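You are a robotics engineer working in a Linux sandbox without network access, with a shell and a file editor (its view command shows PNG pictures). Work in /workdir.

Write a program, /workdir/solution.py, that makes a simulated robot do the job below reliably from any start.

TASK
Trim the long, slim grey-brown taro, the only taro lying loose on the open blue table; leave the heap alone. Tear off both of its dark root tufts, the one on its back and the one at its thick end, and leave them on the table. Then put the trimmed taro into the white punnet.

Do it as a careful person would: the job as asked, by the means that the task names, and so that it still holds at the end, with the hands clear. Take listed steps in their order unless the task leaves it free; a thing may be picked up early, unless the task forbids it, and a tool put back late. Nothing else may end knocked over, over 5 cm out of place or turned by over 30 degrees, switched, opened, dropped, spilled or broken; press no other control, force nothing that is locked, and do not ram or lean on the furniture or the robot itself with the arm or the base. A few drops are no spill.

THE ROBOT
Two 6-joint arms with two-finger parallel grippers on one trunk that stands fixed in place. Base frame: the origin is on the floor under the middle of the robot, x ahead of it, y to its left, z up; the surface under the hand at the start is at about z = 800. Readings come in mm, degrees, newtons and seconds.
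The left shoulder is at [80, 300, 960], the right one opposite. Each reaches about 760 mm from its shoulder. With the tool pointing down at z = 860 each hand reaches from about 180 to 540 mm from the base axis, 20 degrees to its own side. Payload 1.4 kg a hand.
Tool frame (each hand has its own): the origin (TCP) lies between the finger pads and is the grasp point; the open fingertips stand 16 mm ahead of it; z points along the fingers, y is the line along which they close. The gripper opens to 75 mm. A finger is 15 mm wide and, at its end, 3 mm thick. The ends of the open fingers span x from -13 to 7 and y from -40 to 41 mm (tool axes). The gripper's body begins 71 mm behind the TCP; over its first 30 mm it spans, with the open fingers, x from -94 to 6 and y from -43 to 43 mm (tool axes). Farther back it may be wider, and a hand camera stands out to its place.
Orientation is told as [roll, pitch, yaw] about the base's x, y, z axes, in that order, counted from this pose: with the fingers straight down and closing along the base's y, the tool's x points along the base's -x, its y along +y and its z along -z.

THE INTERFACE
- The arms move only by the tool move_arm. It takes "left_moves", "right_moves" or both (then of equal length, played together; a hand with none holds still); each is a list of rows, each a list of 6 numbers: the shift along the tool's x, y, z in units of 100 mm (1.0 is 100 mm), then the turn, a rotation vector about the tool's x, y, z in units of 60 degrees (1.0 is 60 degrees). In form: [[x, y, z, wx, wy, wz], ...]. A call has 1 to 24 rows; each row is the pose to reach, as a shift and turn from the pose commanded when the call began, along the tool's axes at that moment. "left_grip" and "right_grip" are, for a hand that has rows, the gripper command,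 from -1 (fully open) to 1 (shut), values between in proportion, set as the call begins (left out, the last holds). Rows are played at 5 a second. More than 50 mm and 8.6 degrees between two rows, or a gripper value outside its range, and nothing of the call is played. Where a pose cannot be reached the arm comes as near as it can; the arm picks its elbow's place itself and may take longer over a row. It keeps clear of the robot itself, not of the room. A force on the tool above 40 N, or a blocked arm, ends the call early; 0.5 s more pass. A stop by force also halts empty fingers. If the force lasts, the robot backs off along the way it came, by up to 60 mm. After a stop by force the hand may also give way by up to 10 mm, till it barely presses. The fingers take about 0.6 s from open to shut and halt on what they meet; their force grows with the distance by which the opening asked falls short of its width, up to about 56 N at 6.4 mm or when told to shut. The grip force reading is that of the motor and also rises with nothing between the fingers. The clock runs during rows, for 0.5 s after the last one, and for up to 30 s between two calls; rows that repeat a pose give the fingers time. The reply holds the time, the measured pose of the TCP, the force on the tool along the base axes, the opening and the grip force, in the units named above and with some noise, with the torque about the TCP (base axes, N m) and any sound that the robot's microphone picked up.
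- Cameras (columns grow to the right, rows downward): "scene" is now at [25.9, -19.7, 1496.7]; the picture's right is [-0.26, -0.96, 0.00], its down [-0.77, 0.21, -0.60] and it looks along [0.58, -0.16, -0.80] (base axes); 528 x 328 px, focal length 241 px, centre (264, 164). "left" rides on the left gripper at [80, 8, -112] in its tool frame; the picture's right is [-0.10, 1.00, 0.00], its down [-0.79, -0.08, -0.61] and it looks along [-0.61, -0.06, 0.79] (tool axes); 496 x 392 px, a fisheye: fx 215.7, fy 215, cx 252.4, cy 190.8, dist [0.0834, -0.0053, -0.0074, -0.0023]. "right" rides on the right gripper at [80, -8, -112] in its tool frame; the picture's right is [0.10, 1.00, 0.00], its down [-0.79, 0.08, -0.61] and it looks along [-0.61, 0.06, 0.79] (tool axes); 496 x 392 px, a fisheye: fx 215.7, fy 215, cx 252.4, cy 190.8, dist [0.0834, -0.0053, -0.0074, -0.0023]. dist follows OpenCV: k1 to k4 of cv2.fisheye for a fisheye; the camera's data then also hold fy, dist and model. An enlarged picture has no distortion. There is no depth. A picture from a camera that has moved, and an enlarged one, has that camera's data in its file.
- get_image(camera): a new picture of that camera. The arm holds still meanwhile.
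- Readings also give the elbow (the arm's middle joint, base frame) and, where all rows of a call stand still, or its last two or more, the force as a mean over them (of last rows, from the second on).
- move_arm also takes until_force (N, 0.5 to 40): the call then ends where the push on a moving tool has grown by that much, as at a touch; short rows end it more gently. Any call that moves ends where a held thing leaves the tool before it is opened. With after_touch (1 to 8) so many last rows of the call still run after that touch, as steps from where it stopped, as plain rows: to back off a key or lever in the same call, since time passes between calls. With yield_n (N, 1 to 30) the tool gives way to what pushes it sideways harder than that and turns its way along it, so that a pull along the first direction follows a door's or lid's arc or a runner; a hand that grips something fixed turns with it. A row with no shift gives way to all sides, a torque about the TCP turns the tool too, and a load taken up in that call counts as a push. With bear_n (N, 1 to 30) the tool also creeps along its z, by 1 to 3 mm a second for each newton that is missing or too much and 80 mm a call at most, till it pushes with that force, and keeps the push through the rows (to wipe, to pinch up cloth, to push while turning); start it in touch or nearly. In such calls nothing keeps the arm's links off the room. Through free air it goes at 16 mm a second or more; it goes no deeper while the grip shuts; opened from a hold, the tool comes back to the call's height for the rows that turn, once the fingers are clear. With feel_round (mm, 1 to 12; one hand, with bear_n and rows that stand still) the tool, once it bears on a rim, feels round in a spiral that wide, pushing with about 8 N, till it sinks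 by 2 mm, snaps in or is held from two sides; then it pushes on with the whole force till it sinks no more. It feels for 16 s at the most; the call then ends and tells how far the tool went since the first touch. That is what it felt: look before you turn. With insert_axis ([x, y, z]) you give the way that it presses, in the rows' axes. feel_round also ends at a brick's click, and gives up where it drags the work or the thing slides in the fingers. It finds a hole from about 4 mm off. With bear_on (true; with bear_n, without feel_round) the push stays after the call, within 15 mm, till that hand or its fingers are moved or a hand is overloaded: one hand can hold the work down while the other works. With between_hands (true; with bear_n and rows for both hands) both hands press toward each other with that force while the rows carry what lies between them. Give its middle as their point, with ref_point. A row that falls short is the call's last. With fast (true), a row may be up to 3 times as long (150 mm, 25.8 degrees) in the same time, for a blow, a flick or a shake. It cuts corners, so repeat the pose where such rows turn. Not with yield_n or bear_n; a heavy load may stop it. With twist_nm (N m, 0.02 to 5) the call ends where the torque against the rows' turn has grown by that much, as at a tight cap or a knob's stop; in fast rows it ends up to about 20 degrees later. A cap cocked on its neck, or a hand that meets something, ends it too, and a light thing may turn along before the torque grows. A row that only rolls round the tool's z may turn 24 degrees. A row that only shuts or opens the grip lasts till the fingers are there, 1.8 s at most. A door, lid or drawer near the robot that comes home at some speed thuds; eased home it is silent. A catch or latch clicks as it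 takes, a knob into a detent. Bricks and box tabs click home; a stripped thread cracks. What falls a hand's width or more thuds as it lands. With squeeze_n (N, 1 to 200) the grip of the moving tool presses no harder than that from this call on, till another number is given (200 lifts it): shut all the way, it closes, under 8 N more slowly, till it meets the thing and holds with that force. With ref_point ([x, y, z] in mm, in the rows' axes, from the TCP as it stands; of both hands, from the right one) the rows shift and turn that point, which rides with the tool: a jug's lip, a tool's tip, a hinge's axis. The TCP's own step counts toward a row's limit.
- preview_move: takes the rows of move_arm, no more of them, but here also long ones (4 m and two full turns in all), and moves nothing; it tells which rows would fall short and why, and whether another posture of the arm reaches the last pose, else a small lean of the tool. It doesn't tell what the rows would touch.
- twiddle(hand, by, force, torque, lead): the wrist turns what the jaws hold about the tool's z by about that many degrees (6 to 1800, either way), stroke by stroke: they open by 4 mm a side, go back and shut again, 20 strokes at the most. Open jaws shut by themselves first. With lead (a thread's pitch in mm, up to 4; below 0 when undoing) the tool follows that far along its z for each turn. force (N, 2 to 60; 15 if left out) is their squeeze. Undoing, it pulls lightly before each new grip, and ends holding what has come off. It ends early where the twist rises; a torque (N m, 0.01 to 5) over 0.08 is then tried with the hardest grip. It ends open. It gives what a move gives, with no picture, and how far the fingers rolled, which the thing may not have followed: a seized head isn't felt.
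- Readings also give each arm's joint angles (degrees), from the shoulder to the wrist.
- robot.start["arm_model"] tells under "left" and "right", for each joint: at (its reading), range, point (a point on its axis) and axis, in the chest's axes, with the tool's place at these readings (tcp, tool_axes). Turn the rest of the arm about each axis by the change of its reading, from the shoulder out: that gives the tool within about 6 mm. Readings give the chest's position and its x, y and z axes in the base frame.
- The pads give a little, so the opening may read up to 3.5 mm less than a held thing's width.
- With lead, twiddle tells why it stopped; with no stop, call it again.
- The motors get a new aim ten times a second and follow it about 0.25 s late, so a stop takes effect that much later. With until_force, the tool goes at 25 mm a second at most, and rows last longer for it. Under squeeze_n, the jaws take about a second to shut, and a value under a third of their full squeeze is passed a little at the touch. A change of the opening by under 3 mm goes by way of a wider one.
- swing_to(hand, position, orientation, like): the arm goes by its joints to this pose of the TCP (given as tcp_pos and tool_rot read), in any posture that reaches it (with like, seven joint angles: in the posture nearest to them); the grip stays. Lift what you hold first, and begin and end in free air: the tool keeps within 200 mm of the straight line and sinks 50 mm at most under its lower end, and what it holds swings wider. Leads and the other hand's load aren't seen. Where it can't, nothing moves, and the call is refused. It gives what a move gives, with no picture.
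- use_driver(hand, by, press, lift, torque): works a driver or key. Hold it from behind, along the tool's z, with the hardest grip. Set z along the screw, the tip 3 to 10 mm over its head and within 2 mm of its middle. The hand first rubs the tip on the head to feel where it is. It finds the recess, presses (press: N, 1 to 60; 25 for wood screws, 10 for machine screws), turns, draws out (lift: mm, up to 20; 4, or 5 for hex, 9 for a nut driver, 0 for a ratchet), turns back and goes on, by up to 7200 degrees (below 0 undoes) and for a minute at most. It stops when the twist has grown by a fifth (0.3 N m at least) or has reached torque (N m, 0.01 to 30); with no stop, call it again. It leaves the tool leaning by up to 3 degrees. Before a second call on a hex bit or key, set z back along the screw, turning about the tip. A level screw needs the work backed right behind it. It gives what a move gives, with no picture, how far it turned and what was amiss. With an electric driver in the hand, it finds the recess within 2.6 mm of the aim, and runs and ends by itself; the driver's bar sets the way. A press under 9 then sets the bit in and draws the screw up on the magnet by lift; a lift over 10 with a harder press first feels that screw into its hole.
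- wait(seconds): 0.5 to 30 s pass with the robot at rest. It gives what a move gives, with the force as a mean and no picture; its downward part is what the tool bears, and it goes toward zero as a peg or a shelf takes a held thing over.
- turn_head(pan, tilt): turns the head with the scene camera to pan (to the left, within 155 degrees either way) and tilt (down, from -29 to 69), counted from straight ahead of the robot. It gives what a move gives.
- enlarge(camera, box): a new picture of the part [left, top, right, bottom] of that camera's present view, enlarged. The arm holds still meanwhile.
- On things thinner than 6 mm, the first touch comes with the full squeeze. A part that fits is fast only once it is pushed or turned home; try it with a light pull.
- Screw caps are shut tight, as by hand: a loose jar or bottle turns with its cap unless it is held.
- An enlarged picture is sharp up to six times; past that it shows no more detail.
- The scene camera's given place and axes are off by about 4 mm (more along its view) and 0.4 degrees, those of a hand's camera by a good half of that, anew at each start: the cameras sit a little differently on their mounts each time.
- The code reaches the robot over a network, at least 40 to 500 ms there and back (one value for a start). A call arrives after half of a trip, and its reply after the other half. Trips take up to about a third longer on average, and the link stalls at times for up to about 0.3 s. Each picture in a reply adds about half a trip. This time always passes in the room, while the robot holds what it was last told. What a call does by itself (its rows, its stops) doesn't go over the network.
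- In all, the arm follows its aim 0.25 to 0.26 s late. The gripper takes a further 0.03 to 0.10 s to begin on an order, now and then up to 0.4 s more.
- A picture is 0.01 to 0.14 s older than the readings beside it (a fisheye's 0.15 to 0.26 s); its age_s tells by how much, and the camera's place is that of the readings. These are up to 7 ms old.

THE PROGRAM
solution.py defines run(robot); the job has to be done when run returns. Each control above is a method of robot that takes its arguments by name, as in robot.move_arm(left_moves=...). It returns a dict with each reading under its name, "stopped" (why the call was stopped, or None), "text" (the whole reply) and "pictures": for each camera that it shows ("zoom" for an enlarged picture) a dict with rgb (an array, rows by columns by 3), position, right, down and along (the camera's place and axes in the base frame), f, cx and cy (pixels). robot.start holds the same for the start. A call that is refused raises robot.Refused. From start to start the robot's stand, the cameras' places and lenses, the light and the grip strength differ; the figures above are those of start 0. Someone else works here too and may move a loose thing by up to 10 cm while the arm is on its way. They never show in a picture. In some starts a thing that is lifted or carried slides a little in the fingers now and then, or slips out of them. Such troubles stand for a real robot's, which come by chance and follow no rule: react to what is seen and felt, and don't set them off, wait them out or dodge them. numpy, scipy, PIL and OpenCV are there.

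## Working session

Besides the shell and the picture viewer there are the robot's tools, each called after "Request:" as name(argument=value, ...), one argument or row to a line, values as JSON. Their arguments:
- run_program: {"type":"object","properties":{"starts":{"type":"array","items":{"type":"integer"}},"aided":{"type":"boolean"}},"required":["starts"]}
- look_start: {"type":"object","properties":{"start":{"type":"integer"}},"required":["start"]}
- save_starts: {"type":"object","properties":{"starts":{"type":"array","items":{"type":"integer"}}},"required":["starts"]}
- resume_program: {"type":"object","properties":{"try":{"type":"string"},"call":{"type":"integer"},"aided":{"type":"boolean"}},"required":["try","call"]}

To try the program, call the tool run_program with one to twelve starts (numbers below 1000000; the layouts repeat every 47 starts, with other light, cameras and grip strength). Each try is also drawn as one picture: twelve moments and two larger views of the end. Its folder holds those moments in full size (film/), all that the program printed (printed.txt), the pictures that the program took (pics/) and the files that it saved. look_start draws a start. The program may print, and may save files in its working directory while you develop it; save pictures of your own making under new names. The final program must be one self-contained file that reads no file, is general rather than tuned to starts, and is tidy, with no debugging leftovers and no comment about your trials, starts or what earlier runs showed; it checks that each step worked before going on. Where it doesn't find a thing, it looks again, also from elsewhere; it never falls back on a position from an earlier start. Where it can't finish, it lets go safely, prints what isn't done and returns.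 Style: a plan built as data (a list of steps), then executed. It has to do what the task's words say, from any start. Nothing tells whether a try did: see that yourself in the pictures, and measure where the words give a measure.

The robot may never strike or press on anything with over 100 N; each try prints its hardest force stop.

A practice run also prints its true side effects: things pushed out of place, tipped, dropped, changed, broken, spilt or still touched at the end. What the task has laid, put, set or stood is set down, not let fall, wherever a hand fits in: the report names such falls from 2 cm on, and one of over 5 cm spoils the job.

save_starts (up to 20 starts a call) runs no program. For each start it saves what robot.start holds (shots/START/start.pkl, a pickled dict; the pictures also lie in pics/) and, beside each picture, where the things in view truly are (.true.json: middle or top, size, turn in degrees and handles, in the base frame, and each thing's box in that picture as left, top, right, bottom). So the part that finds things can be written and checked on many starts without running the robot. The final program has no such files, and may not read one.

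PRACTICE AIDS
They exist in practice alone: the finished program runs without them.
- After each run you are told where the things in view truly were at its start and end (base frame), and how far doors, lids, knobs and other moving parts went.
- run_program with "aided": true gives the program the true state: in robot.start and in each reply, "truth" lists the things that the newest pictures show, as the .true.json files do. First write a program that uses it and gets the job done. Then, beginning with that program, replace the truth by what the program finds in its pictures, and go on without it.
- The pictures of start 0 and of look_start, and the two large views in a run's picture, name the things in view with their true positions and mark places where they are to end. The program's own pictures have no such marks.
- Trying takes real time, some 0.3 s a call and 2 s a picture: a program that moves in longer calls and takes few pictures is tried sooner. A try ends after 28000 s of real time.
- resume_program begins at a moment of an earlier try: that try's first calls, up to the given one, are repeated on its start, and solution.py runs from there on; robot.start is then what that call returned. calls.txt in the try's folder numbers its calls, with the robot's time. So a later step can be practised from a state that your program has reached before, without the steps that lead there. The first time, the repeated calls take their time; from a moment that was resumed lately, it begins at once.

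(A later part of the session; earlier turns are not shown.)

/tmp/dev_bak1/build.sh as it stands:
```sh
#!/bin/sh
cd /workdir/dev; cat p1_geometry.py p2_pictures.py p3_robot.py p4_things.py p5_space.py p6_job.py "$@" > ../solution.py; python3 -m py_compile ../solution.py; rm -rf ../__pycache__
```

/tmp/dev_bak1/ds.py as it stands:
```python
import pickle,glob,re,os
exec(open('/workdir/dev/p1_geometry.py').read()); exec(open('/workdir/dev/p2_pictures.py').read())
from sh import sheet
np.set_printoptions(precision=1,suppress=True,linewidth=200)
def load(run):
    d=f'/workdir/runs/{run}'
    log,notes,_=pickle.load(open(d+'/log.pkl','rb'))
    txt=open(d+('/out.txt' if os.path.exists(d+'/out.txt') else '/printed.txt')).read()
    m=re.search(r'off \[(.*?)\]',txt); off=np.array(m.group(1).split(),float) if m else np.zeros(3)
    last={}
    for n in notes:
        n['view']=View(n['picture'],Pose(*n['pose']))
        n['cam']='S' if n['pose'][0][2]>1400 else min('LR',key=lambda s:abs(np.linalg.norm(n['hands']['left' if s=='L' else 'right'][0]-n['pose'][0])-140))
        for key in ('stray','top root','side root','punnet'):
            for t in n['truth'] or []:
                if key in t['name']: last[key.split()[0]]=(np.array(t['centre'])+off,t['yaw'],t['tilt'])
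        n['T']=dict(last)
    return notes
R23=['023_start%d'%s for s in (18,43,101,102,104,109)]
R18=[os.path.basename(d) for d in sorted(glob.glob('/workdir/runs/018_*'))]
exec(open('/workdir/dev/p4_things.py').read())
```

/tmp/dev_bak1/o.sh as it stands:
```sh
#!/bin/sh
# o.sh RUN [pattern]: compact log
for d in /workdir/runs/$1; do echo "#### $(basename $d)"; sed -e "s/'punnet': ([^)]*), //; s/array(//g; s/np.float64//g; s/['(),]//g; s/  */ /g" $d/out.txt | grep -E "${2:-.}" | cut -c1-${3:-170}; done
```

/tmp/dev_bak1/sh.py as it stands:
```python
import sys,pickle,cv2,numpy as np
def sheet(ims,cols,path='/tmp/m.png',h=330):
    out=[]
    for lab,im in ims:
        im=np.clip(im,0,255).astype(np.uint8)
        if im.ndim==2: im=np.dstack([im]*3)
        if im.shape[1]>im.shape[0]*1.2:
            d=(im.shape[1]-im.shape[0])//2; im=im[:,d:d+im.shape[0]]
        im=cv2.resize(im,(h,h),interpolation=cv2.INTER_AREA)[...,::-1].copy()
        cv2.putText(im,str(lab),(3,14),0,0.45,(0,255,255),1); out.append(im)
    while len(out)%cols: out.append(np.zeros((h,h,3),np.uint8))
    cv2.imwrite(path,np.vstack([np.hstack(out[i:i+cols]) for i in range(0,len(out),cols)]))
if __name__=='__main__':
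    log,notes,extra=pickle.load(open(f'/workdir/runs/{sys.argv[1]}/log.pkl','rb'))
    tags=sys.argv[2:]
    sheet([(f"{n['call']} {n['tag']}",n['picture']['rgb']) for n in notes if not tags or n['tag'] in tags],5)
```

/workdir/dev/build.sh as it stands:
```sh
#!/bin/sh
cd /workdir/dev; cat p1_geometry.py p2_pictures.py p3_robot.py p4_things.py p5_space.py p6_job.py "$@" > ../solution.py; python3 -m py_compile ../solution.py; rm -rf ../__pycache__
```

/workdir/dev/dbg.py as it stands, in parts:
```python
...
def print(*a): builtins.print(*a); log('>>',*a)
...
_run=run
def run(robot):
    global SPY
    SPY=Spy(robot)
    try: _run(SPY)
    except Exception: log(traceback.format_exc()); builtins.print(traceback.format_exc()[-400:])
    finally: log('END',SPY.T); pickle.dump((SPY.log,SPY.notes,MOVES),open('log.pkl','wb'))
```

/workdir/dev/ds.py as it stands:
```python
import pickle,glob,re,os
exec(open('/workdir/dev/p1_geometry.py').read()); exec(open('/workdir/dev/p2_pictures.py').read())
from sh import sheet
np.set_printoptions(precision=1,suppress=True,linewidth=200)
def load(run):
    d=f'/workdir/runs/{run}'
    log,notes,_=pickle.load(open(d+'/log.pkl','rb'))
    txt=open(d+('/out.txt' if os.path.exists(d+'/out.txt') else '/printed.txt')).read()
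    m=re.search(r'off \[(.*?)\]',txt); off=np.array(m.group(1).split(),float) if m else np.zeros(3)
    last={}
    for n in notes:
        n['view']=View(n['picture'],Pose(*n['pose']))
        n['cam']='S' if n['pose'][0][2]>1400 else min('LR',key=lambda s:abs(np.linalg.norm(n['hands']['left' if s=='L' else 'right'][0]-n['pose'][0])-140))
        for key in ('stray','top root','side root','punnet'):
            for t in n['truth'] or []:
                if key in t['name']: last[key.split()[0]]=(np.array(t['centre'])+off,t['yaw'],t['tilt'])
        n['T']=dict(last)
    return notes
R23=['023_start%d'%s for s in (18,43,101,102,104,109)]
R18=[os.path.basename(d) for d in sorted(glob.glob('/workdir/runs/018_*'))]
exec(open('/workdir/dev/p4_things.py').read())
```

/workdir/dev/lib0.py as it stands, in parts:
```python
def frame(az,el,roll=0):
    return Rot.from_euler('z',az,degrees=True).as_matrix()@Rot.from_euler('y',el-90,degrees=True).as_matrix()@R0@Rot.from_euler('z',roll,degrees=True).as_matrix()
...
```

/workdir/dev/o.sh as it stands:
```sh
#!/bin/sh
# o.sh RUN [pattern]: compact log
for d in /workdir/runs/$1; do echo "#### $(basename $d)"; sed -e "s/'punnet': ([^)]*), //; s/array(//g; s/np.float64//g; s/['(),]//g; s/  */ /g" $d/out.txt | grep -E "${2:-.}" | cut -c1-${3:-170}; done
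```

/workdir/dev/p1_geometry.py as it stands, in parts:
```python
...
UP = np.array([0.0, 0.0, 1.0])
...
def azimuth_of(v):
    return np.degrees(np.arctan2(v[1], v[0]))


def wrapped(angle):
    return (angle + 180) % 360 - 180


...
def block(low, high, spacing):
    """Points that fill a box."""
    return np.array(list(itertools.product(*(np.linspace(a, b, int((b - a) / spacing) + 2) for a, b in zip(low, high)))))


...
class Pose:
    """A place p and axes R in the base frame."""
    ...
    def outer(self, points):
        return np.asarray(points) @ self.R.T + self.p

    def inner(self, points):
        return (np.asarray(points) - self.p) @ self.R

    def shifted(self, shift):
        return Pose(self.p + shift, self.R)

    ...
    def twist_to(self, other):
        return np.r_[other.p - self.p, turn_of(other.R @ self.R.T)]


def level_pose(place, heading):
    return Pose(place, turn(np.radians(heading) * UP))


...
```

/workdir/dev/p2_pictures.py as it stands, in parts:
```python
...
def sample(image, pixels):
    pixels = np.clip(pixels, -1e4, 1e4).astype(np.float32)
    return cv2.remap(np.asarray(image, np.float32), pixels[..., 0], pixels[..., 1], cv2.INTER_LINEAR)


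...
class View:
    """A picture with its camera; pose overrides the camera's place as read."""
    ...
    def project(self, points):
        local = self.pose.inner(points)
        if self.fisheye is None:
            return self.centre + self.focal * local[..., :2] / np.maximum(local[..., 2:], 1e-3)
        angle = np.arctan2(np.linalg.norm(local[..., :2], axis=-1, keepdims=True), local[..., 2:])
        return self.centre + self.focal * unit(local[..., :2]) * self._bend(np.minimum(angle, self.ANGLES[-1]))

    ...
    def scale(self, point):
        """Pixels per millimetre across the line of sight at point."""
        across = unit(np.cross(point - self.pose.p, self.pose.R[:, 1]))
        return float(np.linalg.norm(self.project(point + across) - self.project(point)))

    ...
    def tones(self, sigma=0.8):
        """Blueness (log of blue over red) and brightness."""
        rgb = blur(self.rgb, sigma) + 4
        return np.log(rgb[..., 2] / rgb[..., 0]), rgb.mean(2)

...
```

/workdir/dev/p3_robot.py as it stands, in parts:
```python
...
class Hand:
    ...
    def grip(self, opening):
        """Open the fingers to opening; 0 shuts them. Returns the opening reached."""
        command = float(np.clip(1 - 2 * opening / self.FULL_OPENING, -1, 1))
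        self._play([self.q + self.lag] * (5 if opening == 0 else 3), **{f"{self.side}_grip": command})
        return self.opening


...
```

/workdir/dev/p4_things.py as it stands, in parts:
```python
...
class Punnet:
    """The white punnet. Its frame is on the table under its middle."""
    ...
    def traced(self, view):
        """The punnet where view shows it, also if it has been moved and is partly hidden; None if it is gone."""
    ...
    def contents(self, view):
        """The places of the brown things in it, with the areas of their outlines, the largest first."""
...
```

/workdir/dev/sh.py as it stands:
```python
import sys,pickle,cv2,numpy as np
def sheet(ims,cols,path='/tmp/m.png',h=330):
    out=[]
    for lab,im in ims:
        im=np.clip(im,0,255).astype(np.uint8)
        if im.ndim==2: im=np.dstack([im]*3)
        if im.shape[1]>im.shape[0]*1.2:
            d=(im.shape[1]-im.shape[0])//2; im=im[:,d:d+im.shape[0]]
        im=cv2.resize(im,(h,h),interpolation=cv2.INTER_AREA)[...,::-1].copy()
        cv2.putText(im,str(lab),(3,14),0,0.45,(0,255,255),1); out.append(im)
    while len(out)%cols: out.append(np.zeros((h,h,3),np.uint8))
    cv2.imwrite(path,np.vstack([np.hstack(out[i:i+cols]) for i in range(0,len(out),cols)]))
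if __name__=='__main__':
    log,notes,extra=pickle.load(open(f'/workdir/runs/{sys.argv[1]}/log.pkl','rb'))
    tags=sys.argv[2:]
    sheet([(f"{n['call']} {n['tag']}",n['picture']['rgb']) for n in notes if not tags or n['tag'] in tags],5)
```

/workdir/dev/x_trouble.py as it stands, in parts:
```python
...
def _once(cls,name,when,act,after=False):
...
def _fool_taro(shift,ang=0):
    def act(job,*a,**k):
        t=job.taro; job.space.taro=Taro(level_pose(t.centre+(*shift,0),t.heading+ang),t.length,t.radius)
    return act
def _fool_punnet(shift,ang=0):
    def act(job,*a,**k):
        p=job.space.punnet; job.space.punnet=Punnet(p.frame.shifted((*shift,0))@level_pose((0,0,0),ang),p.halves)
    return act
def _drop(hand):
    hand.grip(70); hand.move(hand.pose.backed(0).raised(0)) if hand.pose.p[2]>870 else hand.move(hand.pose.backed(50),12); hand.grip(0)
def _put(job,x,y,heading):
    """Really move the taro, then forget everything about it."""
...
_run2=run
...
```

Request:
run_program(
  starts=[122,123,119],
  aided=true,
)

```text
start 122: the program ran to its end; ended at 206 s after 150 calls; force stops 0; side effects: none; picture: runs/028_start122/film.png
truly, at the start (base frame, mm): slim grey stray taro middle [557.0, 126.0, 817.0], turned -90.0 degrees; punnet middle [685.0, -80.0, 827.0], turned -90.0 degrees; right work glove middle [520.0, -396.0, 804.0], turned -94.0 degrees; top root tuft middle [558.0, 124.0, 845.0], turned -90.0 degrees; side root tuft middle [569.0, 91.0, 823.0], turned -90.0 degrees; mud cake middle [623.0, 513.0, 804.0], turned -80.0 degrees; left work glove middle [704.0, -395.0, 804.0], turned -87.0 degrees; mud cake middle [517.0, 644.0, 805.0], turned -105.0 degrees; scrubbing brush middle [847.0, 341.0, 842.0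], turned -15.0 degrees
truly, at the end (base frame, mm): slim grey stray taro middle [703.0, -75.0, 821.0], turned -169.0 degrees; punnet middle [685.0, -80.0, 827.0], turned -90.0 degrees; right work glove middle [520.0, -396.0, 804.0], turned -94.0 degrees; side root tuft middle [515.0, -124.0, 806.0], turned 136.0 degrees; top root tuft middle [450.0, -95.0, 807.0], turned -87.0 degrees; mud cake middle [623.0, 513.0, 804.0], turned -80.0 degrees; left work glove middle [704.0, -395.0, 804.0], turned -87.0 degrees; mud cake middle [517.0, 644.0, 805.0], turned -105.0 degrees; scrubbing brush middle [847.0, 341.0, 842.0], turned -15.0 degrees
truly, parts that move: kitchen scale tare button slides from 0 (shut) to 2 (open) mm: -0 at the start, -0 to -0 on the way, -0 at the end
The trimmed taro is in the punnet; tufts seen on the table: 2 of 2.

start 123: the program ran to its end; ended at 143 s after 139 calls; force stops 0; side effects: none; picture: runs/028_start123/film.png
truly, at the start (base frame, mm): slim grey stray taro middle [507.0, 76.0, 817.0], turned -90.0 degrees; punnet middle [635.0, -130.0, 827.0], turned -90.0 degrees; right work glove middle [470.0, -446.0, 804.0], turned -94.0 degrees; mud cake middle [573.0, 463.0, 804.0], turned -80.0 degrees; top root tuft middle [508.0, 74.0, 845.0], turned -90.0 degrees; side root tuft middle [519.0, 41.0, 823.0], turned -90.0 degrees; left work glove middle [654.0, -445.0, 804.0], turned -87.0 degrees; mud cake middle [467.0, 594.0, 805.0], turned -105.0 degrees; scrubbing brush middle [797.0, 291.0, 842.0], turned -15.0 degrees; hand brush middle [820.0, -410.0, 839.0], turned -86.0 degrees
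truly, at the end (base frame, mm): slim grey stray taro middle [650.0, -129.0, 821.0], turned -168.0 degrees; punnet middle [635.0, -130.0, 827.0], turned -90.0 degrees; top root tuft middle [416.0, -152.0, 807.0], turned -87.0 degrees; right work glove middle [470.0, -446.0, 804.0], turned -94.0 degrees; side root tuft middle [508.0, -123.0, 806.0], turned 129.0 degrees; mud cake middle [573.0, 463.0, 804.0], turned -80.0 degrees; left work glove middle [654.0, -445.0, 804.0], turned -87.0 degrees; mud cake middle [467.0, 594.0, 805.0], turned -105.0 degrees; scrubbing brush middle [797.0, 291.0, 842.0], turned -15.0 degrees
truly, parts that move: kitchen scale tare button slides from 0 (shut) to 2 (open) mm: -0 at the start, -0 to -0 on the way, -0 at the end
The trimmed taro is in the punnet; tufts seen on the table: 2 of 2.

start 119: the program ran to its end; ended at 215 s after 140 calls; force stops 0; side effects: none; picture: runs/028_start119/film.png
truly, at the start (base frame, mm): slim grey stray taro middle [457.0, 76.0, 817.0], turned -90.0 degrees; punnet middle [585.0, -130.0, 827.0], turned -90.0 degrees; right work glove middle [420.0, -446.0, 804.0], turned -94.0 degrees; mud cake middle [523.0, 463.0, 804.0], turned -80.0 degrees; top root tuft middle [458.0, 74.0, 845.0], turned -90.0 degrees; left work glove middle [604.0, -445.0, 804.0], turned -87.0 degrees; side root tuft middle [469.0, 41.0, 823.0], turned -90.0 degrees; mud cake middle [417.0, 594.0, 805.0], turned -105.0 degrees; scrubbing brush middle [747.0, 291.0, 842.0], turned -15.0 degrees; hand brush middle [770.0, -410.0, 839.0], turned -86.0 degrees; muddy taro middle [804.0, 480.0, 818.0], turned -50.0 degrees
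truly, at the end (base frame, mm): slim grey stray taro middle [604.0, -125.0, 821.0], turned -171.0 degrees; punnet middle [587.0, -130.0, 827.0], turned -90.0 degrees; right work glove middle [420.0, -446.0, 804.0], turned -94.0 degrees; top root tuft middle [360.0, -110.0, 807.0], turned -105.0 degrees; mud cake middle [523.0, 463.0, 804.0], turned -80.0 degrees; side root tuft middle [464.0, -91.0, 806.0], turned 140.0 degrees; left work glove middle [604.0, -445.0, 804.0], turned -87.0 degrees; mud cake middle [417.0, 594.0, 805.0], turned -105.0 degrees; scrubbing brush middle [747.0, 291.0, 842.0], turned -15.0 degrees; hand brush middle [770.0, -410.0, 839.0], turned -86.0 degrees; muddy taro middle [804.0, 480.0, 818.0], turned -50.0 degrees
truly, parts that move: kitchen scale tare button slides from 0 (shut) to 2 (open) mm: -0 at the start, -0 to -0 on the way, -0 at the end
The trimmed taro is in the punnet; tufts seen on the table: 2 of 2.
```

```bash
cd /workdir/dev; cat > e17.py <<'E'
from ds import *
import time
rng=np.random.default_rng(0); ims=[]
for run in sorted(glob.glob('/workdir/runs/028_*')):
    log,notes,_=pickle.load(open(run+'/log.pkl','rb'))
    for n in notes:
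        if n['pose'][0][2]<1400 or not n.get('punnet'): continue
        v=View(n['picture'],Pose(*n['pose'])); P=Punnet(Pose(*n['punnet'][:2]),n['punnet'][2])
        if np.linalg.norm(v.project(P.centre+25*UP)-v.size/2)>40 or not 0.8<v.size.max()/v.scale(P.centre)/500<1.25: continue
        out=[]; t=time.time()
        for k in range(4):
            a=rng.uniform(0,6.28); d=rng.uniform(15,100); Q=Punnet(P.frame.shifted((d*np.cos(a),d*np.sin(a),0))@level_pose((0,0,0),rng.uniform(-30,30)*(k%2)),P.halves)
            F=Q.traced(v)
            out.append(None if F is None else f"same({d:.0f})" if F is Q else (*np.round(F.centre-P.centre)[:2].astype(int).tolist(),round(wrapped(2*(azimuth_of(F.frame.R[:,0])-azimuth_of(P.frame.R[:,0])))/2)))
        print(run[-3:],n['call'],n['tag'],P.traced(v) is P,out,round((time.time()-t)/4,1))
        if run.endswith('119'): ims.append((n['call'],v.rgb))
sheet(ims,4)
E
python3 e17.py
```

```text
119 12 survey the tab s True [(1, 1, 0), (3, -1, 0), (1, 1, 0), (1, 0, 0)] 1.7
119 136 check the resu s True [(1, 0, 0), (2, 2, 2), (2, -1, 0), (6, 1, -1)] 1.6
119 137 check the resu s True [(-2, -2, 0), (0, 1, -1), (-1, 1, 0), (-1, 2, -1)] 1.7
122 13 survey the tab s True [(-2, -2, 0), (-2, -4, -1), (1, -3, 0), (1, 0, -3)] 1.5
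122 145 check the resu s True [(1, 2, 0), (0, -3, -1), (-1, -2, 0), (0, 0, -2)] 2.0
122 146 check the resu s True [(-1, -4, 0), (2, 2, 0), (0, 2, 0), (1, -3, 1)] 2.0
123 12 survey the tab s True [(-1, 2, 0), (-3, 1, 0), (-2, 0, 0), (1, -1, 2)] 1.6
123 135 check the resu s True [(-2, 2, 0), (-3, 3, -1), (-1, 2, 0), (-1, -2, 2)] 1.7
123 136 check the resu s True [(-3, 2, 0), (-1, 3, -1), (0, 0, 0), (2, 1, 1)] 2.3
```

View /tmp/m.png

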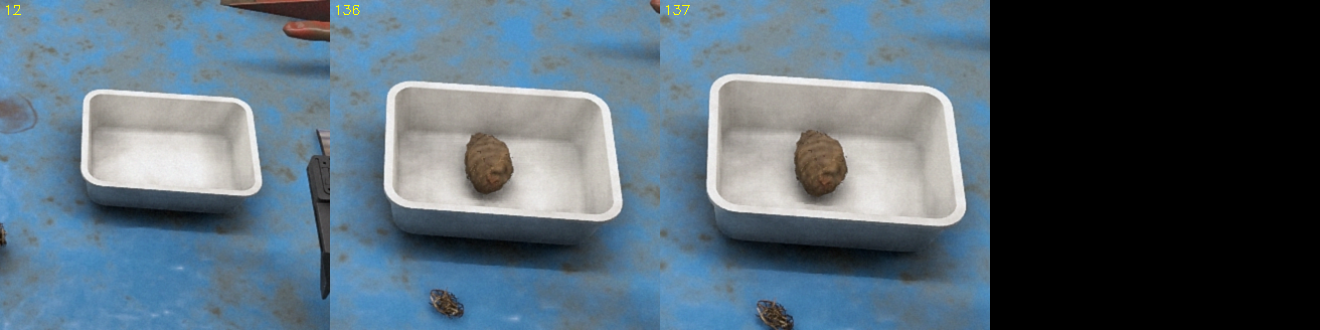

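```bash
cd /workdir/dev; sed -i "s|if np.linalg.norm(v.project(P.centre+25\*UP)-v.size/2)>40 or not 0.8<v.size.max()/v.scale(P.centre)/500<1.25: continue|if n['tag'][:4] in ('surv','chec') or v.size.max()/v.scale(P.centre)<450: continue|" e17.py; python3 e17.py
```

```text
119 33 present the tu s True [(1, 1, 0), (3, 3, 0), (1, 1, 0), (1, 0, 0)] 2.5
119 58 tear off the b s True [(1, 0, 0), (-1, -2, -3), (2, -1, 0), (2, 1, -1)] 2.8
119 69 present the en s True ['same(48)', (0, 1, -1), 'same(48)', 'same(60)'] 0.4
119 88 tear off the e s True [(2, 2, 0), (2, 0, -1), (1, 1, 0), 'same(34)'] 1.1
119 104 pick the taro  s True [(-3, 2, 0), (0, 1, -1), (3, 2, 0), (0, 0, 3)] 2.5
119 121 put the taro i s True [(3, -4, 0), 'same(40)', (0, 2, 0), (1, 1, 1)] 1.9
119 124 put the taro i s True [(-1, 2, 0), (1, 1, 0), (2, 0, 0), (5, -1, 2)] 2.4
122 33 present the tu s True [(-2, -2, 0), (-3, 0, -1), (-1, -2, 0), (-1, -2, -3)] 3.1
122 59 tear off the b s True [(-3, -2, 0), (-1, -1, -1), (0, 0, 0), (-2, -3, 1)] 2.4
122 71 present the en s True [(-2, -2, 0), (-2, 0, 1), 'same(59)', (-1, -2, -1)] 2.4
122 93 tear off the e s True [None, 'same(37)', 'same(34)', (-2, -2, -2)] 1.6
122 111 pick the taro  s True [(1, -1, 0), (1, -1, -2), (0, -2, 0), 'same(87)'] 1.9
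122 126 put the taro i s True [(0, -2, 0), 'same(50)', (1, -3, 0), 'same(38)'] 1.2
122 129 put the taro i s True ['same(26)', (-1, 0, 1), (-1, -3, 0), (0, -2, 2)] 1.7
123 30 present the tu s True [(-2, 2, 0), (1, 0, 1), (0, 3, 0), (-2, 1, 0)] 1.6
123 54 tear off the b s True [(-26, 25, -90), (-27, 30, 85), (-24, 27, -90), 'same(32)'] 1.5
123 68 present the en s True ['same(23)', 'same(16)', (0, 1, 0), (2, -2, 2)] 0.8
123 86 tear off the e s True [(-1, -1, 0), (-1, 0, 0), (0, 2, 0), (-1, -1, -1)] 1.8
123 103 pick the taro  s True [(-3, 2, 0), (-1, 0, -2), (-3, 0, 0), 'same(57)'] 1.3
123 123 put the taro i s True ['same(42)', (-3, 1, -3), (0, -2, 0), 'same(57)'] 0.9
123 126 put the taro i s True [(-2, 0, 0), (1, 0, 1), (-3, 0, 0), (-2, 0, 0)] 1.3
```

View /tmp/m.png

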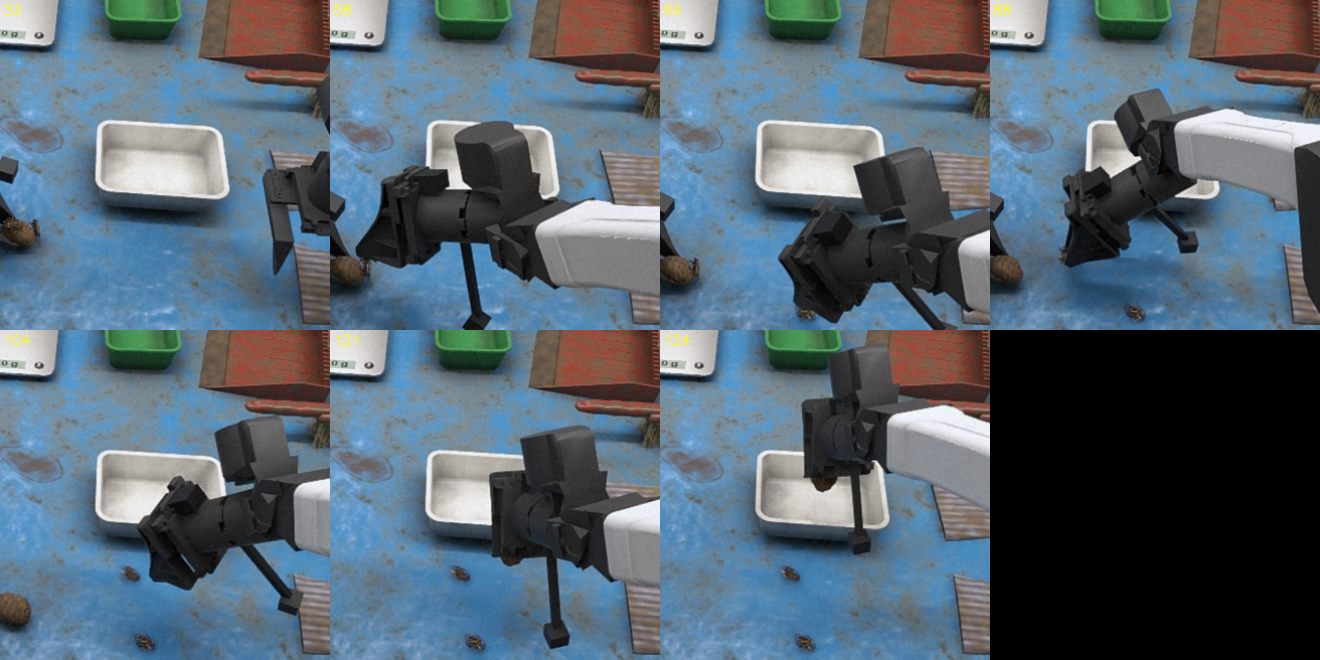

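```bash
cd /workdir/dev; cat > ed.py <<'E'
def sub(p,a,b):
    s=open(p).read(); assert s.count(a)==1,(p,a,s.count(a)); open(p,'w').write(s.replace(a,b))
def between(p,a,b,new):
    s=open(p).read(); i=s.index(a); j=s.index(b,i) if b else len(s); open(p,'w').write(s[:i]+new+s[j:])
E
python3 - <<'E'
from ed import *
between('p4_things.py','    def traced(','    def contents(','''    def traced(self, view):
        """The punnet where view shows it, also if it has been moved and is partly hidden; None if it is gone."""
        blueness, brightness = view.tones()
        table, white = (blueness > 0.2) & (brightness > 90), (blueness < 0.2) & (brightness > 165)
        rings = [self.frame.inner(ring[::3]) for ring in (self.rim(5), self.rim(20, 0), self.rim(-5))]

        def fit(frame, shifts):
            rim, foot, around = (view.project(frame.outer(ring) + shifts[:, None]) for ring in rings)
            scores = (sample(white, rim).mean(1) + sample(table, around).mean(1)
                      - 3 * sample(table, rim).mean(1) - 3 * sample(table, foot).mean(1))
            return scores.max(), frame.shifted(shifts[scores.argmax()])

        unmoved, frame = fit(self.frame, np.zeros((1, 3)))
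        for reach, step, angles in ((120, 6, range(-56, 57, 7)), (8, 2, range(-6, 7, 2))):
            shifts = block((-reach, -reach, 0), (reach, reach, 0), step)[::2]
            score, frame = max((fit(frame @ level_pose(np.zeros(3), angle), shifts) for angle in angles),
                               key=lambda found: found[0])
        if score < unmoved + 0.15 or np.abs(self.frame.twist_to(frame) * (1, 1, 1, 0, 0, 60)).max() < 8:
            return self
        return Punnet(frame, self.halves) if score > 0.5 else None

''')
E
sed -i 's/range(4)/range(6)/; s/)\/4,1/)\/6,1/' e17.py; python3 e17.py
```

```text
119 33 present the tu s True [(2, 0, 0), (1, 1, 1), (2, 1, 2), (1, 1, 2), (1, 2, 2), (1, 1, 0)] 0.4
119 58 tear off the b s True [(2, 1, 2), (2, 2, 2), (1, 2, 2), (2, 1, 2), (1, 0, 0), (1, 1, 3)] 0.6
119 69 present the en s True [(1, 0, 0), (1, -1, 0), (1, -1, 0), (1, -1, 0), (2, 2, 2), (0, -1, 0)] 0.5
119 88 tear off the e s True [(1, 2, 0), (0, 2, 1), (1, 2, 0), (0, 2, 1), (2, 0, 0), (1, 1, 0)] 0.5
119 104 pick the taro  s True [(2, 2, 2), (-2, 3, 0), (-1, 4, 0), (-1, 3, 1), (2, 1, 2), (1, 1, 2)] 0.6
119 121 put the taro i s True [(-2, 2, -2), (0, 1, -1), (0, 2, 0), (1, 2, 0), (-2, 1, -2), (0, 3, 0)] 0.4
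119 124 put the taro i s True [(1, 2, 0), (0, 3, 1), (1, 2, 0), (1, 2, 0), (0, 2, 0), (2, 1, 1)] 0.6
122 33 present the tu s True [(-1, -3, 0), (-2, -1, 0), (-1, -2, 0), (-2, -1, 1), (-2, -2, 0), (-2, -1, 0)] 0.6
122 59 tear off the b s True [(-2, -1, 0), (-1, -2, 1), (-1, -3, 0), (-1, -2, 0), (-1, -1, 2), (-1, -2, 1)] 0.6
122 71 present the en s True [(0, -1, 0), (0, -2, 1), (0, -1, 0), (-1, -1, 0), (-1, -1, 0), (-1, -3, -1)] 0.5
122 93 tear off the e s True [(-1, -2, 0), (-2, -2, -1), (-1, -2, 0), (-3, -1, -1), (-3, -1, -2), (-9, 1, -5)] 0.7
122 111 pick the taro  s True [(0, -1, 0), (0, -3, -1), (0, -1, 0), (-1, -2, -1), (0, -2, 0), (0, -3, -1)] 0.5
122 126 put the taro i s True [(0, -2, -2), (1, -3, 1), (0, -2, -2), (-1, -2, -1), (-2, -2, -2), (0, -3, -2)] 0.5
122 129 put the taro i s True [(-1, -2, 0), (-1, -2, -1), (-3, -1, 0), (-1, -1, -1), (-1, -2, 0), (-1, -1, 0)] 0.6
123 30 present the tu s True [(-2, 1, 0), (-1, 1, -1), (-2, 1, 0), (-3, 0, 0), (-1, 1, 0), (-1, 1, 0)] 0.5
123 54 tear off the b s True [(-1, 0, 0), (-27, 26, 87), (-1, 0, 0), (-1, -2, -1), (-1, -1, 0), (-1, -1, 0)] 0.6
123 68 present the en s True [(-1, 0, 0), (-1, -1, -1), (-1, 0, 0), (-1, 0, 0), (-1, 0, 0), (0, 1, -1)] 0.5
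123 86 tear off the e s True [(-1, -1, 0), (0, -1, 1), (-1, 1, 0), (-1, 0, 1), (-3, 1, 0), (-1, -1, 1)] 0.3
123 103 pick the taro  s True [(-2, 0, 0), (-1, 0, 0), (-1, 0, 0), (-2, -1, -2), (-2, 0, 0), (-1, -2, -1)] 0.3
123 123 put the taro i s True [(-3, 0, -2), (-3, -1, -3), (-2, -1, -2), (-3, 0, -2), (-2, 0, 0), (-1, 0, 0)] 0.3
123 126 put the taro i s True [(-1, 0, 0), (-3, 0, -1), (-2, 1, 0), (-1, -1, -1), (-1, 0, 0), (-1, 0, 0)] 0.3
```

```bash
cd /workdir/dev; python3 - <<'E'
from ed import *
between('x_trouble.py','def run(robot):',None,'''def run(robot):
    t=next(t for t in robot.start['truth'] if 'stray' in t['name'])['centre']
    key=[(557,126),(507,76),(507,126),(457,76),(507,176),(457,126)].index((round(t[0]),round(t[1])))
    log('CASE',key); CASES[key](); _run2(robot)
def put(x,y,h): _once(Job,'fetch',T,lambda job,*a:_put(job,x,y,h))
def drop_left(): _once(Workspace,'travel',lambda s,h,*a:h.side=='left' and h.load,lambda s,h,*a:_drop(h))
def drop_right(n):
    c=[0]
    def when(h):
        c[0]+=bool(h.side=='right' and h.load and h.opening>28); return c[0]==n
    _once(Hand,'look',when,_drop)
def drop_tuft(): _once(Job,'lay_aside',T,lambda j:(j.right.grip(45),j.right.grip(0)))
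''')
E
cat > x_c1.py <<'E'
CASES=[lambda:put(635,150,-85),
 lambda:(_once(Job,'take',T,_fool_taro((60,60))),_once(Job,'pack',T,_fool_punnet((-40,50),15))),
 lambda:(drop_left(),drop_right(1)),
 lambda:put(470,-10,-60),
 lambda:put(470,270,-120),
 lambda:(put(400,100,90),drop_tuft(),drop_right(2))]
E
./build.sh dbg.py x_trouble.py x_c1.py
```

```text
(no output)
```

Request:
run_program(
  starts=[116,117,118,119,120,121],
  aided=true,
)

```text
start 116: the program ran to its end; ended at 139 s after 133 calls; force stops 0; side effects: none; picture: runs/029_start116/film.png
truly, at the start (base frame, mm): slim grey stray taro middle [557.0, 126.0, 817.0], turned -90.0 degrees; punnet middle [685.0, -80.0, 827.0], turned -90.0 degrees; right work glove middle [520.0, -396.0, 804.0], turned -94.0 degrees; top root tuft middle [558.0, 124.0, 845.0], turned -90.0 degrees; side root tuft middle [569.0, 91.0, 823.0], turned -90.0 degrees; mud cake middle [623.0, 513.0, 804.0], turned -80.0 degrees; left work glove middle [704.0, -395.0, 804.0], turned -87.0 degrees; mud cake middle [517.0, 644.0, 805.0], turned -105.0 degrees
truly, at the end (base frame, mm): slim grey stray taro middle [695.0, -77.0, 821.0], turned -168.0 degrees; punnet middle [685.0, -80.0, 827.0], turned -90.0 degrees; right work glove middle [520.0, -396.0, 804.0], turned -94.0 degrees; top root tuft middle [450.0, -125.0, 807.0], turned -98.0 degrees; side root tuft middle [512.0, 41.0, 807.0], turned -48.0 degrees; left work glove middle [704.0, -395.0, 804.0], turned -87.0 degrees; mud cake middle [623.0, 513.0, 804.0], turned -80.0 degrees; scrubbing brush middle [847.0, 341.0, 842.0], turned -15.0 degrees
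truly, parts that move: kitchen scale tare button slides from 0 (shut) to 2 (open) mm: -0 at the start, -0 to -0 on the way, -0 at the end
The trimmed taro is in the punnet; tufts seen on the table: 2 of 2.

start 117: the program ran to its end; ended at 228 s after 173 calls; force stops 0; side effects: none; picture: runs/029_start117/film.png
truly, at the start (base frame, mm): slim grey stray taro middle [507.0, 76.0, 817.0], turned -90.0 degrees; punnet middle [635.0, -130.0, 827.0], turned -90.0 degrees; right work glove middle [470.0, -446.0, 804.0], turned -94.0 degrees; top root tuft middle [508.0, 74.0, 845.0], turned -90.0 degrees; mud cake middle [573.0, 463.0, 804.0], turned -80.0 degrees; side root tuft middle [519.0, 41.0, 823.0], turned -90.0 degrees; left work glove middle [654.0, -445.0, 804.0], turned -87.0 degrees; mud cake middle [467.0, 594.0, 805.0], turned -105.0 degrees; scrubbing brush middle [797.0, 291.0, 842.0], turned -15.0 degrees; hand brush middle [820.0, -410.0, 839.0], turned -86.0 degrees
truly, at the end (base frame, mm): slim grey stray taro middle [649.0, -129.0, 821.0], turned -168.0 degrees; punnet middle [636.0, -130.0, 827.0], turned -90.0 degrees; right work glove middle [470.0, -446.0, 804.0], turned -94.0 degrees; top root tuft middle [403.0, -155.0, 807.0], turned -86.0 degrees; mud cake middle [573.0, 463.0, 804.0], turned -80.0 degrees; left work glove middle [654.0, -445.0, 804.0], turned -87.0 degrees; side root tuft middle [670.0, 146.0, 806.0], turned 15.0 degrees; mud cake middle [467.0, 594.0, 805.0], turned -105.0 degrees; scrubbing brush middle [797.0, 291.0, 842.0], turned -15.0 degrees; hand brush middle [820.0, -410.0, 839.0], turned -86.0 degrees
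truly, parts that move: kitchen scale tare button slides from 0 (shut) to 2 (open) mm: -0 at the start, -0 to -0 on the way, -0 at the end
Could not hold the taro: the taro is not where it was.
Could not tear off the end tuft: the right hand was stopped: stopped in row 2 (right hand): the held thing left the tool; the commanded pose is now the measured one.
The trimmed taro is in the punnet; tufts seen on the table: 2 of 2.

start 118: the program ran to its end; ended at 282 s after 242 calls; force stops 0; side effects: none; picture: runs/029_start118/film.png
truly, at the start (base frame, mm): slim grey stray taro middle [507.0, 126.0, 817.0], turned -90.0 degrees; punnet middle [635.0, -80.0, 827.0], turned -90.0 degrees; right work glove middle [470.0, -396.0, 804.0], turned -94.0 degrees; top root tuft middle [508.0, 124.0, 845.0], turned -90.0 degrees; side root tuft middle [519.0, 91.0, 823.0], turned -90.0 degrees; left work glove middle [654.0, -395.0, 804.0], turned -87.0 degrees; mud cake middle [573.0, 513.0, 804.0], turned -80.0 degrees; mud cake middle [467.0, 644.0, 805.0], turned -105.0 degrees; scrubbing brush middle [797.0, 341.0, 842.0], turned -15.0 degrees; hand brush middle [820.0, -360.0, 839.0], turned -86.0 degrees
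truly, at the end (base frame, mm): slim grey stray taro middle [646.0, -79.0, 821.0], turned -170.0 degrees; punnet middle [635.0, -80.0, 827.0], turned -90.0 degrees; right work glove middle [470.0, -396.0, 804.0], turned -94.0 degrees; top root tuft middle [409.0, -96.0, 807.0], turned -85.0 degrees; side root tuft middle [509.0, -60.0, 806.0], turned 117.0 degrees; mud cake middle [573.0, 513.0, 804.0], turned -80.0 degrees; left work glove middle [654.0, -395.0, 804.0], turned -87.0 degrees; mud cake middle [467.0, 644.0, 805.0], turned -105.0 degrees; scrubbing brush middle [797.0, 341.0, 842.0], turned -15.0 degrees; hand brush middle [820.0, -360.0, 839.0], turned -86.0 degrees
truly, parts that move: kitchen scale tare button slides from 0 (shut) to 2 (open) mm: -0 at the start, -0 to -0 on the way, -0 at the end
Could not present the tufts: the taro has slipped out of the left hand.
Could not put the taro into the punnet: the taro has slipped out of the right hand.
The trimmed taro is in the punnet; tufts seen on the table: 2 of 2.

start 119: the program ran to its end; ended at 285 s after 178 calls; force stops 0; side effects: none; picture: runs/029_start119/film.png
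truly, at the start (base frame, mm): slim grey stray taro middle [457.0, 76.0, 817.0], turned -90.0 degrees; punnet middle [585.0, -130.0, 827.0], turned -90.0 degrees; right work glove middle [420.0, -446.0, 804.0], turned -94.0 degrees; mud cake middle [523.0, 463.0, 804.0], turned -80.0 degrees; top root tuft middle [458.0, 74.0, 845.0], turned -90.0 degrees; left work glove middle [604.0, -445.0, 804.0], turned -87.0 degrees; side root tuft middle [469.0, 41.0, 823.0], turned -90.0 degrees; mud cake middle [417.0, 594.0, 805.0], turned -105.0 degrees; scrubbing brush middle [747.0, 291.0, 842.0], turned -15.0 degrees; hand brush middle [770.0, -410.0, 839.0], turned -86.0 degrees; muddy taro middle [804.0, 480.0, 818.0], turned -50.0 degrees
truly, at the end (base frame, mm): slim grey stray taro middle [600.0, -129.0, 821.0], turned -171.0 degrees; punnet middle [585.0, -130.0, 827.0], turned -90.0 degrees; right work glove middle [420.0, -446.0, 804.0], turned -94.0 degrees; mud cake middle [523.0, 463.0, 804.0], turned -80.0 degrees; top root tuft middle [362.0, -70.0, 807.0], turned -105.0 degrees; left work glove middle [604.0, -445.0, 804.0], turned -87.0 degrees; side root tuft middle [469.0, -47.0, 806.0], turned 109.0 degrees; mud cake middle [417.0, 594.0, 805.0], turned -105.0 degrees; scrubbing brush middle [747.0, 291.0, 842.0], turned -15.0 degrees; hand brush middle [770.0, -410.0, 839.0], turned -86.0 degrees; muddy taro middle [804.0, 480.0, 818.0], turned -50.0 degrees; mud cake middle [383.0, 745.0, 805.0], turned -90.0 degrees
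truly, parts that move: kitchen scale tare button slides from 0 (shut) to 2 (open) mm: -0 at the start, -0 to -0 on the way, -0 at the end
Could not hold the taro: (put).
The trimmed taro is in the punnet; tufts seen on the table: 2 of 2.

start 120: the program ran to its end; ended at 161 s after 141 calls; force stops 0; side effects: none; picture: runs/029_start120/film.png
truly, at the start (base frame, mm): slim grey stray taro middle [507.0, 176.0, 817.0], turned -90.0 degrees; punnet middle [635.0, -30.0, 827.0], turned -90.0 degrees; right work glove middle [470.0, -346.0, 804.0], turned -94.0 degrees; top root tuft middle [508.0, 174.0, 845.0], turned -90.0 degrees; side root tuft middle [519.0, 141.0, 823.0], turned -90.0 degrees; left work glove middle [654.0, -345.0, 804.0], turned -87.0 degrees; mud cake middle [573.0, 563.0, 804.0], turned -80.0 degrees; mud cake middle [467.0, 694.0, 805.0], turned -105.0 degrees; scrubbing brush middle [797.0, 391.0, 842.0], turned -15.0 degrees; hand brush middle [820.0, -310.0, 839.0], turned -86.0 degrees
truly, at the end (base frame, mm): slim grey stray taro middle [648.0, -30.0, 821.0], turned -167.0 degrees; punnet middle [635.0, -30.0, 827.0], turned -90.0 degrees; right work glove middle [470.0, -346.0, 804.0], turned -94.0 degrees; left work glove middle [654.0, -345.0, 804.0], turned -87.0 degrees; top root tuft middle [390.0, -34.0, 807.0], turned -106.0 degrees; side root tuft middle [490.0, -3.0, 806.0], turned 131.0 degrees; mud cake middle [573.0, 563.0, 804.0], turned -80.0 degrees; mud cake middle [467.0, 694.0, 805.0], turned -105.0 degrees; scrubbing brush middle [797.0, 391.0, 842.0], turned -15.0 degrees; hand brush middle [820.0, -310.0, 839.0], turned -86.0 degrees
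truly, parts that move: kitchen scale tare button slides from 0 (shut) to 2 (open) mm: -0 at the start, -0 to -0 on the way, -0 at the end
Could not hold the taro: the left hand has no clear way to [507. 151. 893.].
The trimmed taro is in the punnet; tufts seen on the table: 2 of 2.

start 121: the program ran to its end; ended at 216 s after 181 calls; force stops 0; side effects: none; picture: runs/029_start121/film.png
truly, at the start (base frame, mm): slim grey stray taro middle [457.0, 126.0, 817.0], turned -90.0 degrees; punnet middle [585.0, -80.0, 827.0], turned -90.0 degrees; right work glove middle [420.0, -396.0, 804.0], turned -94.0 degrees; top root tuft middle [458.0, 124.0, 845.0], turned -90.0 degrees; side root tuft middle [469.0, 91.0, 823.0], turned -90.0 degrees; left work glove middle [604.0, -395.0, 804.0], turned -87.0 degrees; mud cake middle [523.0, 513.0, 804.0], turned -80.0 degrees; scrubbing brush middle [747.0, 341.0, 842.0], turned -15.0 degrees; mud cake middle [417.0, 644.0, 805.0], turned -105.0 degrees; hand brush middle [770.0, -360.0, 839.0], turned -86.0 degrees
truly, at the end (base frame, mm): slim grey stray taro middle [408.0, 86.0, 817.0], turned 85.0 degrees; punnet middle [585.0, -80.0, 827.0], turned -90.0 degrees; right work glove middle [420.0, -396.0, 804.0], turned -94.0 degrees; side root tuft middle [400.0, 122.0, 823.0], turned 85.0 degrees; top root tuft middle [408.0, 88.0, 845.0], turned 85.0 degrees; left work glove middle [604.0, -395.0, 804.0], turned -87.0 degrees; mud cake middle [523.0, 513.0, 804.0], turned -80.0 degrees; scrubbing brush middle [747.0, 341.0, 842.0], turned -15.0 degrees; hand brush middle [770.0, -360.0, 839.0], turned -86.0 degrees
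truly, parts that move: kitchen scale tare button slides from 0 (shut) to 2 (open) mm: -0 at the start, -0 to -0 on the way, -0 at the end
Could not hold the taro: (put).
Could not let go of the taro: the taro is not bare yet.
Could not let go of the taro: the taro is not bare yet.
Could not hold the taro: the left hand cannot get at the taro.
Could not hold the taro: the left hand cannot get at the taro.
Could not hold the taro: the left hand cannot get at the taro.
Could not hold the taro: the left hand cannot get at the taro.
Could not hold the taro: the left hand cannot get at the taro.
Could not hold the taro: the left hand cannot get at the taro.
Could not hold the taro: the left hand cannot get at the taro.
Not done: trimming the taro, and putting the taro into the punnet.
```

```bash
cd /workdir; dev/o.sh '029_start11[67]' 'CASE|PUT|!!|pop|thud|left the|FAIL|grip|pinch|carry|>>|MOVED|tug|taro \[|loose|== (check|tear|pick)' 150 | cut -c1-150
```

```text
#### 029_start116
CASE 0
 [11] loose []
== hold the taro [19] {stray: 557 126 817 -90 17 top: 558 124 845 -90 17 side: 569 91 823 -90 17}
!! fetch
CANNOT PUT
 [32] left grip 0 -> 35.7 [543.2 126.7 822.3] [-86. 56.3]
 [35] taro [543.8 117.2 818.8] -94 L [543.3 126.5 822.2] [-86.2 56.3] 35.7 [back [-3.7 -0.5 23.4] end [24.8 12.5 3.6]]
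 [36] carry left [461.8 79.1 822.3] [-100.3 56.3]
 [46] taro [457.8 68.6 819. ] -107 L [459.9 77.8 822.3] [-100.8 56. ] 35.7 [back [-3.4 -0.4 24.7] end [24.8 12.6 0.8]]
== tear off the back tuft [46] {stray: 470 76 817 -102 18 top: 471 74 845 -102 18 side: 474 39 823 -102 18}
 [46] pinch [455.8 63.6 848.5] [72.7 27. ] 0
 [47] right grip 40 -> 40.1 [ 387.4 -301.6 884.1] [-147.4 87.1]
 [54] right grip 0 -> 21.8 [457.5 63.9 850. ] [72.2 27. ]
 [55] tug 21.4 [455.8 62.5 851.2] [1.3 0.0 -4.3]
 [56] tug 20.4 [456. 60.2 854.6] [3.5 1.5 -5.6]
 [57] tug 20.4 [452.9 56.5 857.6] [0.5 1.4 -7.0]
 [58] pop 
 [58] tug 20.1 [452.5 58.8 886.9] [-5.1 -2.2 -0.6]
 [65] right grip 45 -> 45.2 [ 438.7 -121.7 822.3] [59.9 50.3]
== check the back [66] {stray: 467 72 821 -98 23 top: 450 -125 807 -98 0 side: 472 35 825 -98 23}
 [69] taro [454.7 64.5 820.6] -104 L [457.2 74.3 823.8] [-102.1 55.2] 34.3 [end [26. 12.5 3. ]]
 [71] loose [[440.0 -120.0 810.0]]
== tear off the end tuft [72] {stray: 467 72 821 -98 23 top: 450 -125 807 -98 0 side: 472 35 825 -98 23}
 [72] pinch [465.4 20.5 823.4] [107.4 40. ] 0
 [73] right grip 40 -> 40.1 [ 430.2 -135.4 876.5] [59.8 50.2]
 [80] pop 
 [80] right grip 0 -> 0.0 [465.9 16.9 819.6] [107.4 40.5]
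 [81] tug 0.0 [465.3 9.7 822.9] [2.4 0.7 -0.3]
 [82] tug 0.0 [469.9 -0.9 825. ] [7.2 1.5 0.9]
== check the thick end [85] {stray: 468 74 819 -98 23 top: 450 -125 807 -98 0 side: 512 41 807 -48 88}
 [88] taro [455.5 67.2 818.4] -104 L [458. 76.7 821.7] [-101.9 55.9] 34.3 []
 [91] loose [[499.0 41.0 812.0] [433.0 -123.0 812.0]]
== let go of the taro [91] {stray: 468 74 819 -98 23 top: 450 -125 807 -98 0 side: 512 41 807 -48 88}
 [92] left grip 70 -> 70.0 [458.2 76.9 821.7] [-101.7 55.9]
== pick the taro up [96] {stray: 453 76 817 -109 35 top: 450 -125 807 -98 0 side: 512 41 807 -48 88}
 [98] right grip 75 -> 75.1 [ 498.8 -161.9 847.3] [59.8 50.2]
 [110] right grip 0 -> 36.4 [439.9 68. 822.9] [70.4 44.9]
 [116] right LOOK FAILED [673.4 -79.5 889.6]
 [121] right grip 54 -> 54.4 [674.8 -79.9 825.4] [11.8 39.8]
== check the result [122] {stray: 695 -77 821 -168 35 top: 450 -125 807 -98 0 side: 512 41 807 -48 88}
 [123] right grip 75 -> 75.1 [675. -80.2 901. ] [11.7 40.1]
 [125] left grip 75 -> 75.1 [394.7 302.2 891.9] [88.6 89.5]
 [133] loose [[498.0 40.0 812.0] [433.0 -123.0 812.0]]
>> The trimmed taro is in the punnet; tufts seen on the table: 2 of 2.
#### 029_start117
CASE 1
 [10] loose []
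== hold the taro [18] {stray: 507 76 817 -90 17 top: 508 74 845 -90 17 side: 519 41 823 -90 17}
!! take
>> Could not hold the taro: the taro is not where it was.
 [29] loose []
== hold the taro [29] {stray: 507 76 817 -90 17 top: 508 74 845 -90 17 side: 519 41 823 -90 17}
 [40] left grip 0 -> 35.1 [502.1 85.6 822.3] [-93.1 56.3]
 [43] taro [501.3 76.8 819.1] -95 L [502.3 85.7 822.4] [-93.1 56.3] 35.1 [back [-3.4 -0.7 23. ] end [26.1 12.6 3.1]]
 [44] carry left [442.8 38.5 822.3] [-105.6 56.3]
 [52] taro [438.4 30.2 818.9] -109 L [441.1 38.8 822.2] [-105.3 56.4] 35.1 [back [-2.8 -1.1 24.7] end [26. 13.2 3.3]]
== tear off the back tuft [52] {stray: 445 29 817 -102 17 top: 445 27 845 -102 17 side: 448 -8 822 -102 17}
 [52] pinch [435.3 24.8 848.4] [70. 27.] 0
 [53] right grip 40 -> 40.0 [ 388.9 -296.7 884.4] [-105.6 88.7]
 [64] right grip 0 -> 21.3 [436.7 24.8 848.4] [69.7 27.1]
 [65] tug 20.8 [434.9 22.9 851.1] [0.0 1.7 -4.9]
 [66] tug 20.8 [431.9 20.4 856.6] [0.3 1.8 -4.9]
 [67] tug 20.2 [430.3 16.7 862.2] [1.5 2.4 -7.1]
 [68] pop 
 [68] tug 20.2 [431.1 20.7 893.4] [0.8 1.8 -1.7]
 [75] right grip 45 -> 45.1 [ 399.3 -141. 823.5] [60.2 50.3]
== check the back [76] {stray: 440 24 818 -101 18 top: 403 -155 807 -86 0 side: 444 -13 824 -101 18}
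 [79] taro [433.5 25.6 820.2] -108 L [436.6 34.3 823.4] [-107.4 55.5] 35.1 [end [26.5 13.4 3.2]]
 [81] loose [[400.0 -140.0 810.0]]
== tear off the end tuft [82] {stray: 440 24 818 -101 18 top: 403 -155 807 -86 0 side: 444 -12 823 -101 18}
 [82] pinch [442.5 -19.7 823.2] [104.9 40. ] 0
 [83] right grip 40 -> 40.2 [ 392. -155.1 878.9] [60.4 50.3]
 [93] right grip 0 -> 20.5 [442.4 -20.5 822.7] [105.1 40.2]
 [94] pop 
 [94] tug 20.5 [447.4 -29.4 833.8] [-5.0 0.8 -0.3]
 [95] tug 20.2 [450.9 -40.7 838.4] [-10.2 -0.7 0.7]
 [100] stopped in row 2 right hand: the held thing left the tool; the commanded pose is now the measured one
>> Could not tear off the end tuft: the right hand was stopped: stopped in row 2 right hand: the held thing left the tool; the commanded pose is now t
 [101] right grip 40 -> 40.0 [ 478.1 -139. 846.6] [60. 49.7]
 [104] right grip 75 -> 75.1 [ 396.7 -302.3 885.6] [-98.7 89.7]
 [105] left grip 57 -> 57.0 [437. 34.5 822.4] [-107.3 55.6]
 [108] left grip 75 -> 75.1 [397. 301.8 889.2] [22.8 89. ]
 [116] loose [[658.0 149.0 812.0] [390.0 -150.0 812.0]]
== hold the taro [116] {stray: 433 25 817 -108 23 top: 403 -155 807 -86 0 side: 670 146 806 15 92}
 [132] left grip 0 -> 34.3 [428.6 37.1 824.1] [-111.2 56.2]
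 [135] taro [424. 28.4 820. ] -111 L [427.9 37.5 823.4] [-111.5 56.3] 34.3 []
== tear off the back tuft [136] {stray: 431 26 817 -108 25 top: 403 -155 807 -86 0 side: 670 146 806 15 92}
== check the back [136] {stray: 431 26 817 -108 25 top: 403 -155 807 -86 0 side: 670 146 806 15 92}
== tear off the end tuft [137] {stray: 431 26 817 -108 25 top: 403 -155 807 -86 0 side: 670 146 806 15 92}
== check the thick end [137] {stray: 431 26 817 -108 25 top: 403 -155 807 -86 0 side: 670 146 806 15 92}
== let go of the taro [137] {stray: 431 26 817 -108 25 top: 403 -155 807 -86 0 side: 670 146 806 15 92}
 [138] left grip 70 -> 70.2 [427.9 37.8 823.4] [-111.7 56.2]
== pick the taro up [142] {stray: 431 26 817 -108 23 top: 403 -155 807 -86 0 side: 670 146 806 15 92}
 [144] right grip 75 -> 75.1 [ 396.7 -302.4 885.6] [-98.8 89.7]
 [153] right grip 0 -> 34.8 [424.4 26.1 822.7] [70.2 45. ]
 [163] right grip 53 -> 52.9 [ 637.4 -124.3 827.2] [ 9.2 44.9]
== check the result [164] {stray: 649 -129 821 -168 23 top: 403 -155 807 -86 0 side: 670 146 806 15 92}
 [165] right grip 75 -> 74.8 [ 636.1 -124.2 901. ] [ 8.8 45.4]
 [167] left grip 75 -> 75.1 [397.1 302.1 889.5] [32.5 89. ]
 [173] loose [[658.0 149.0 812.0] [390.0 -150.0 812.0]]
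>> The trimmed taro is in the punnet; tufts seen on the table: 2 of 2.
```

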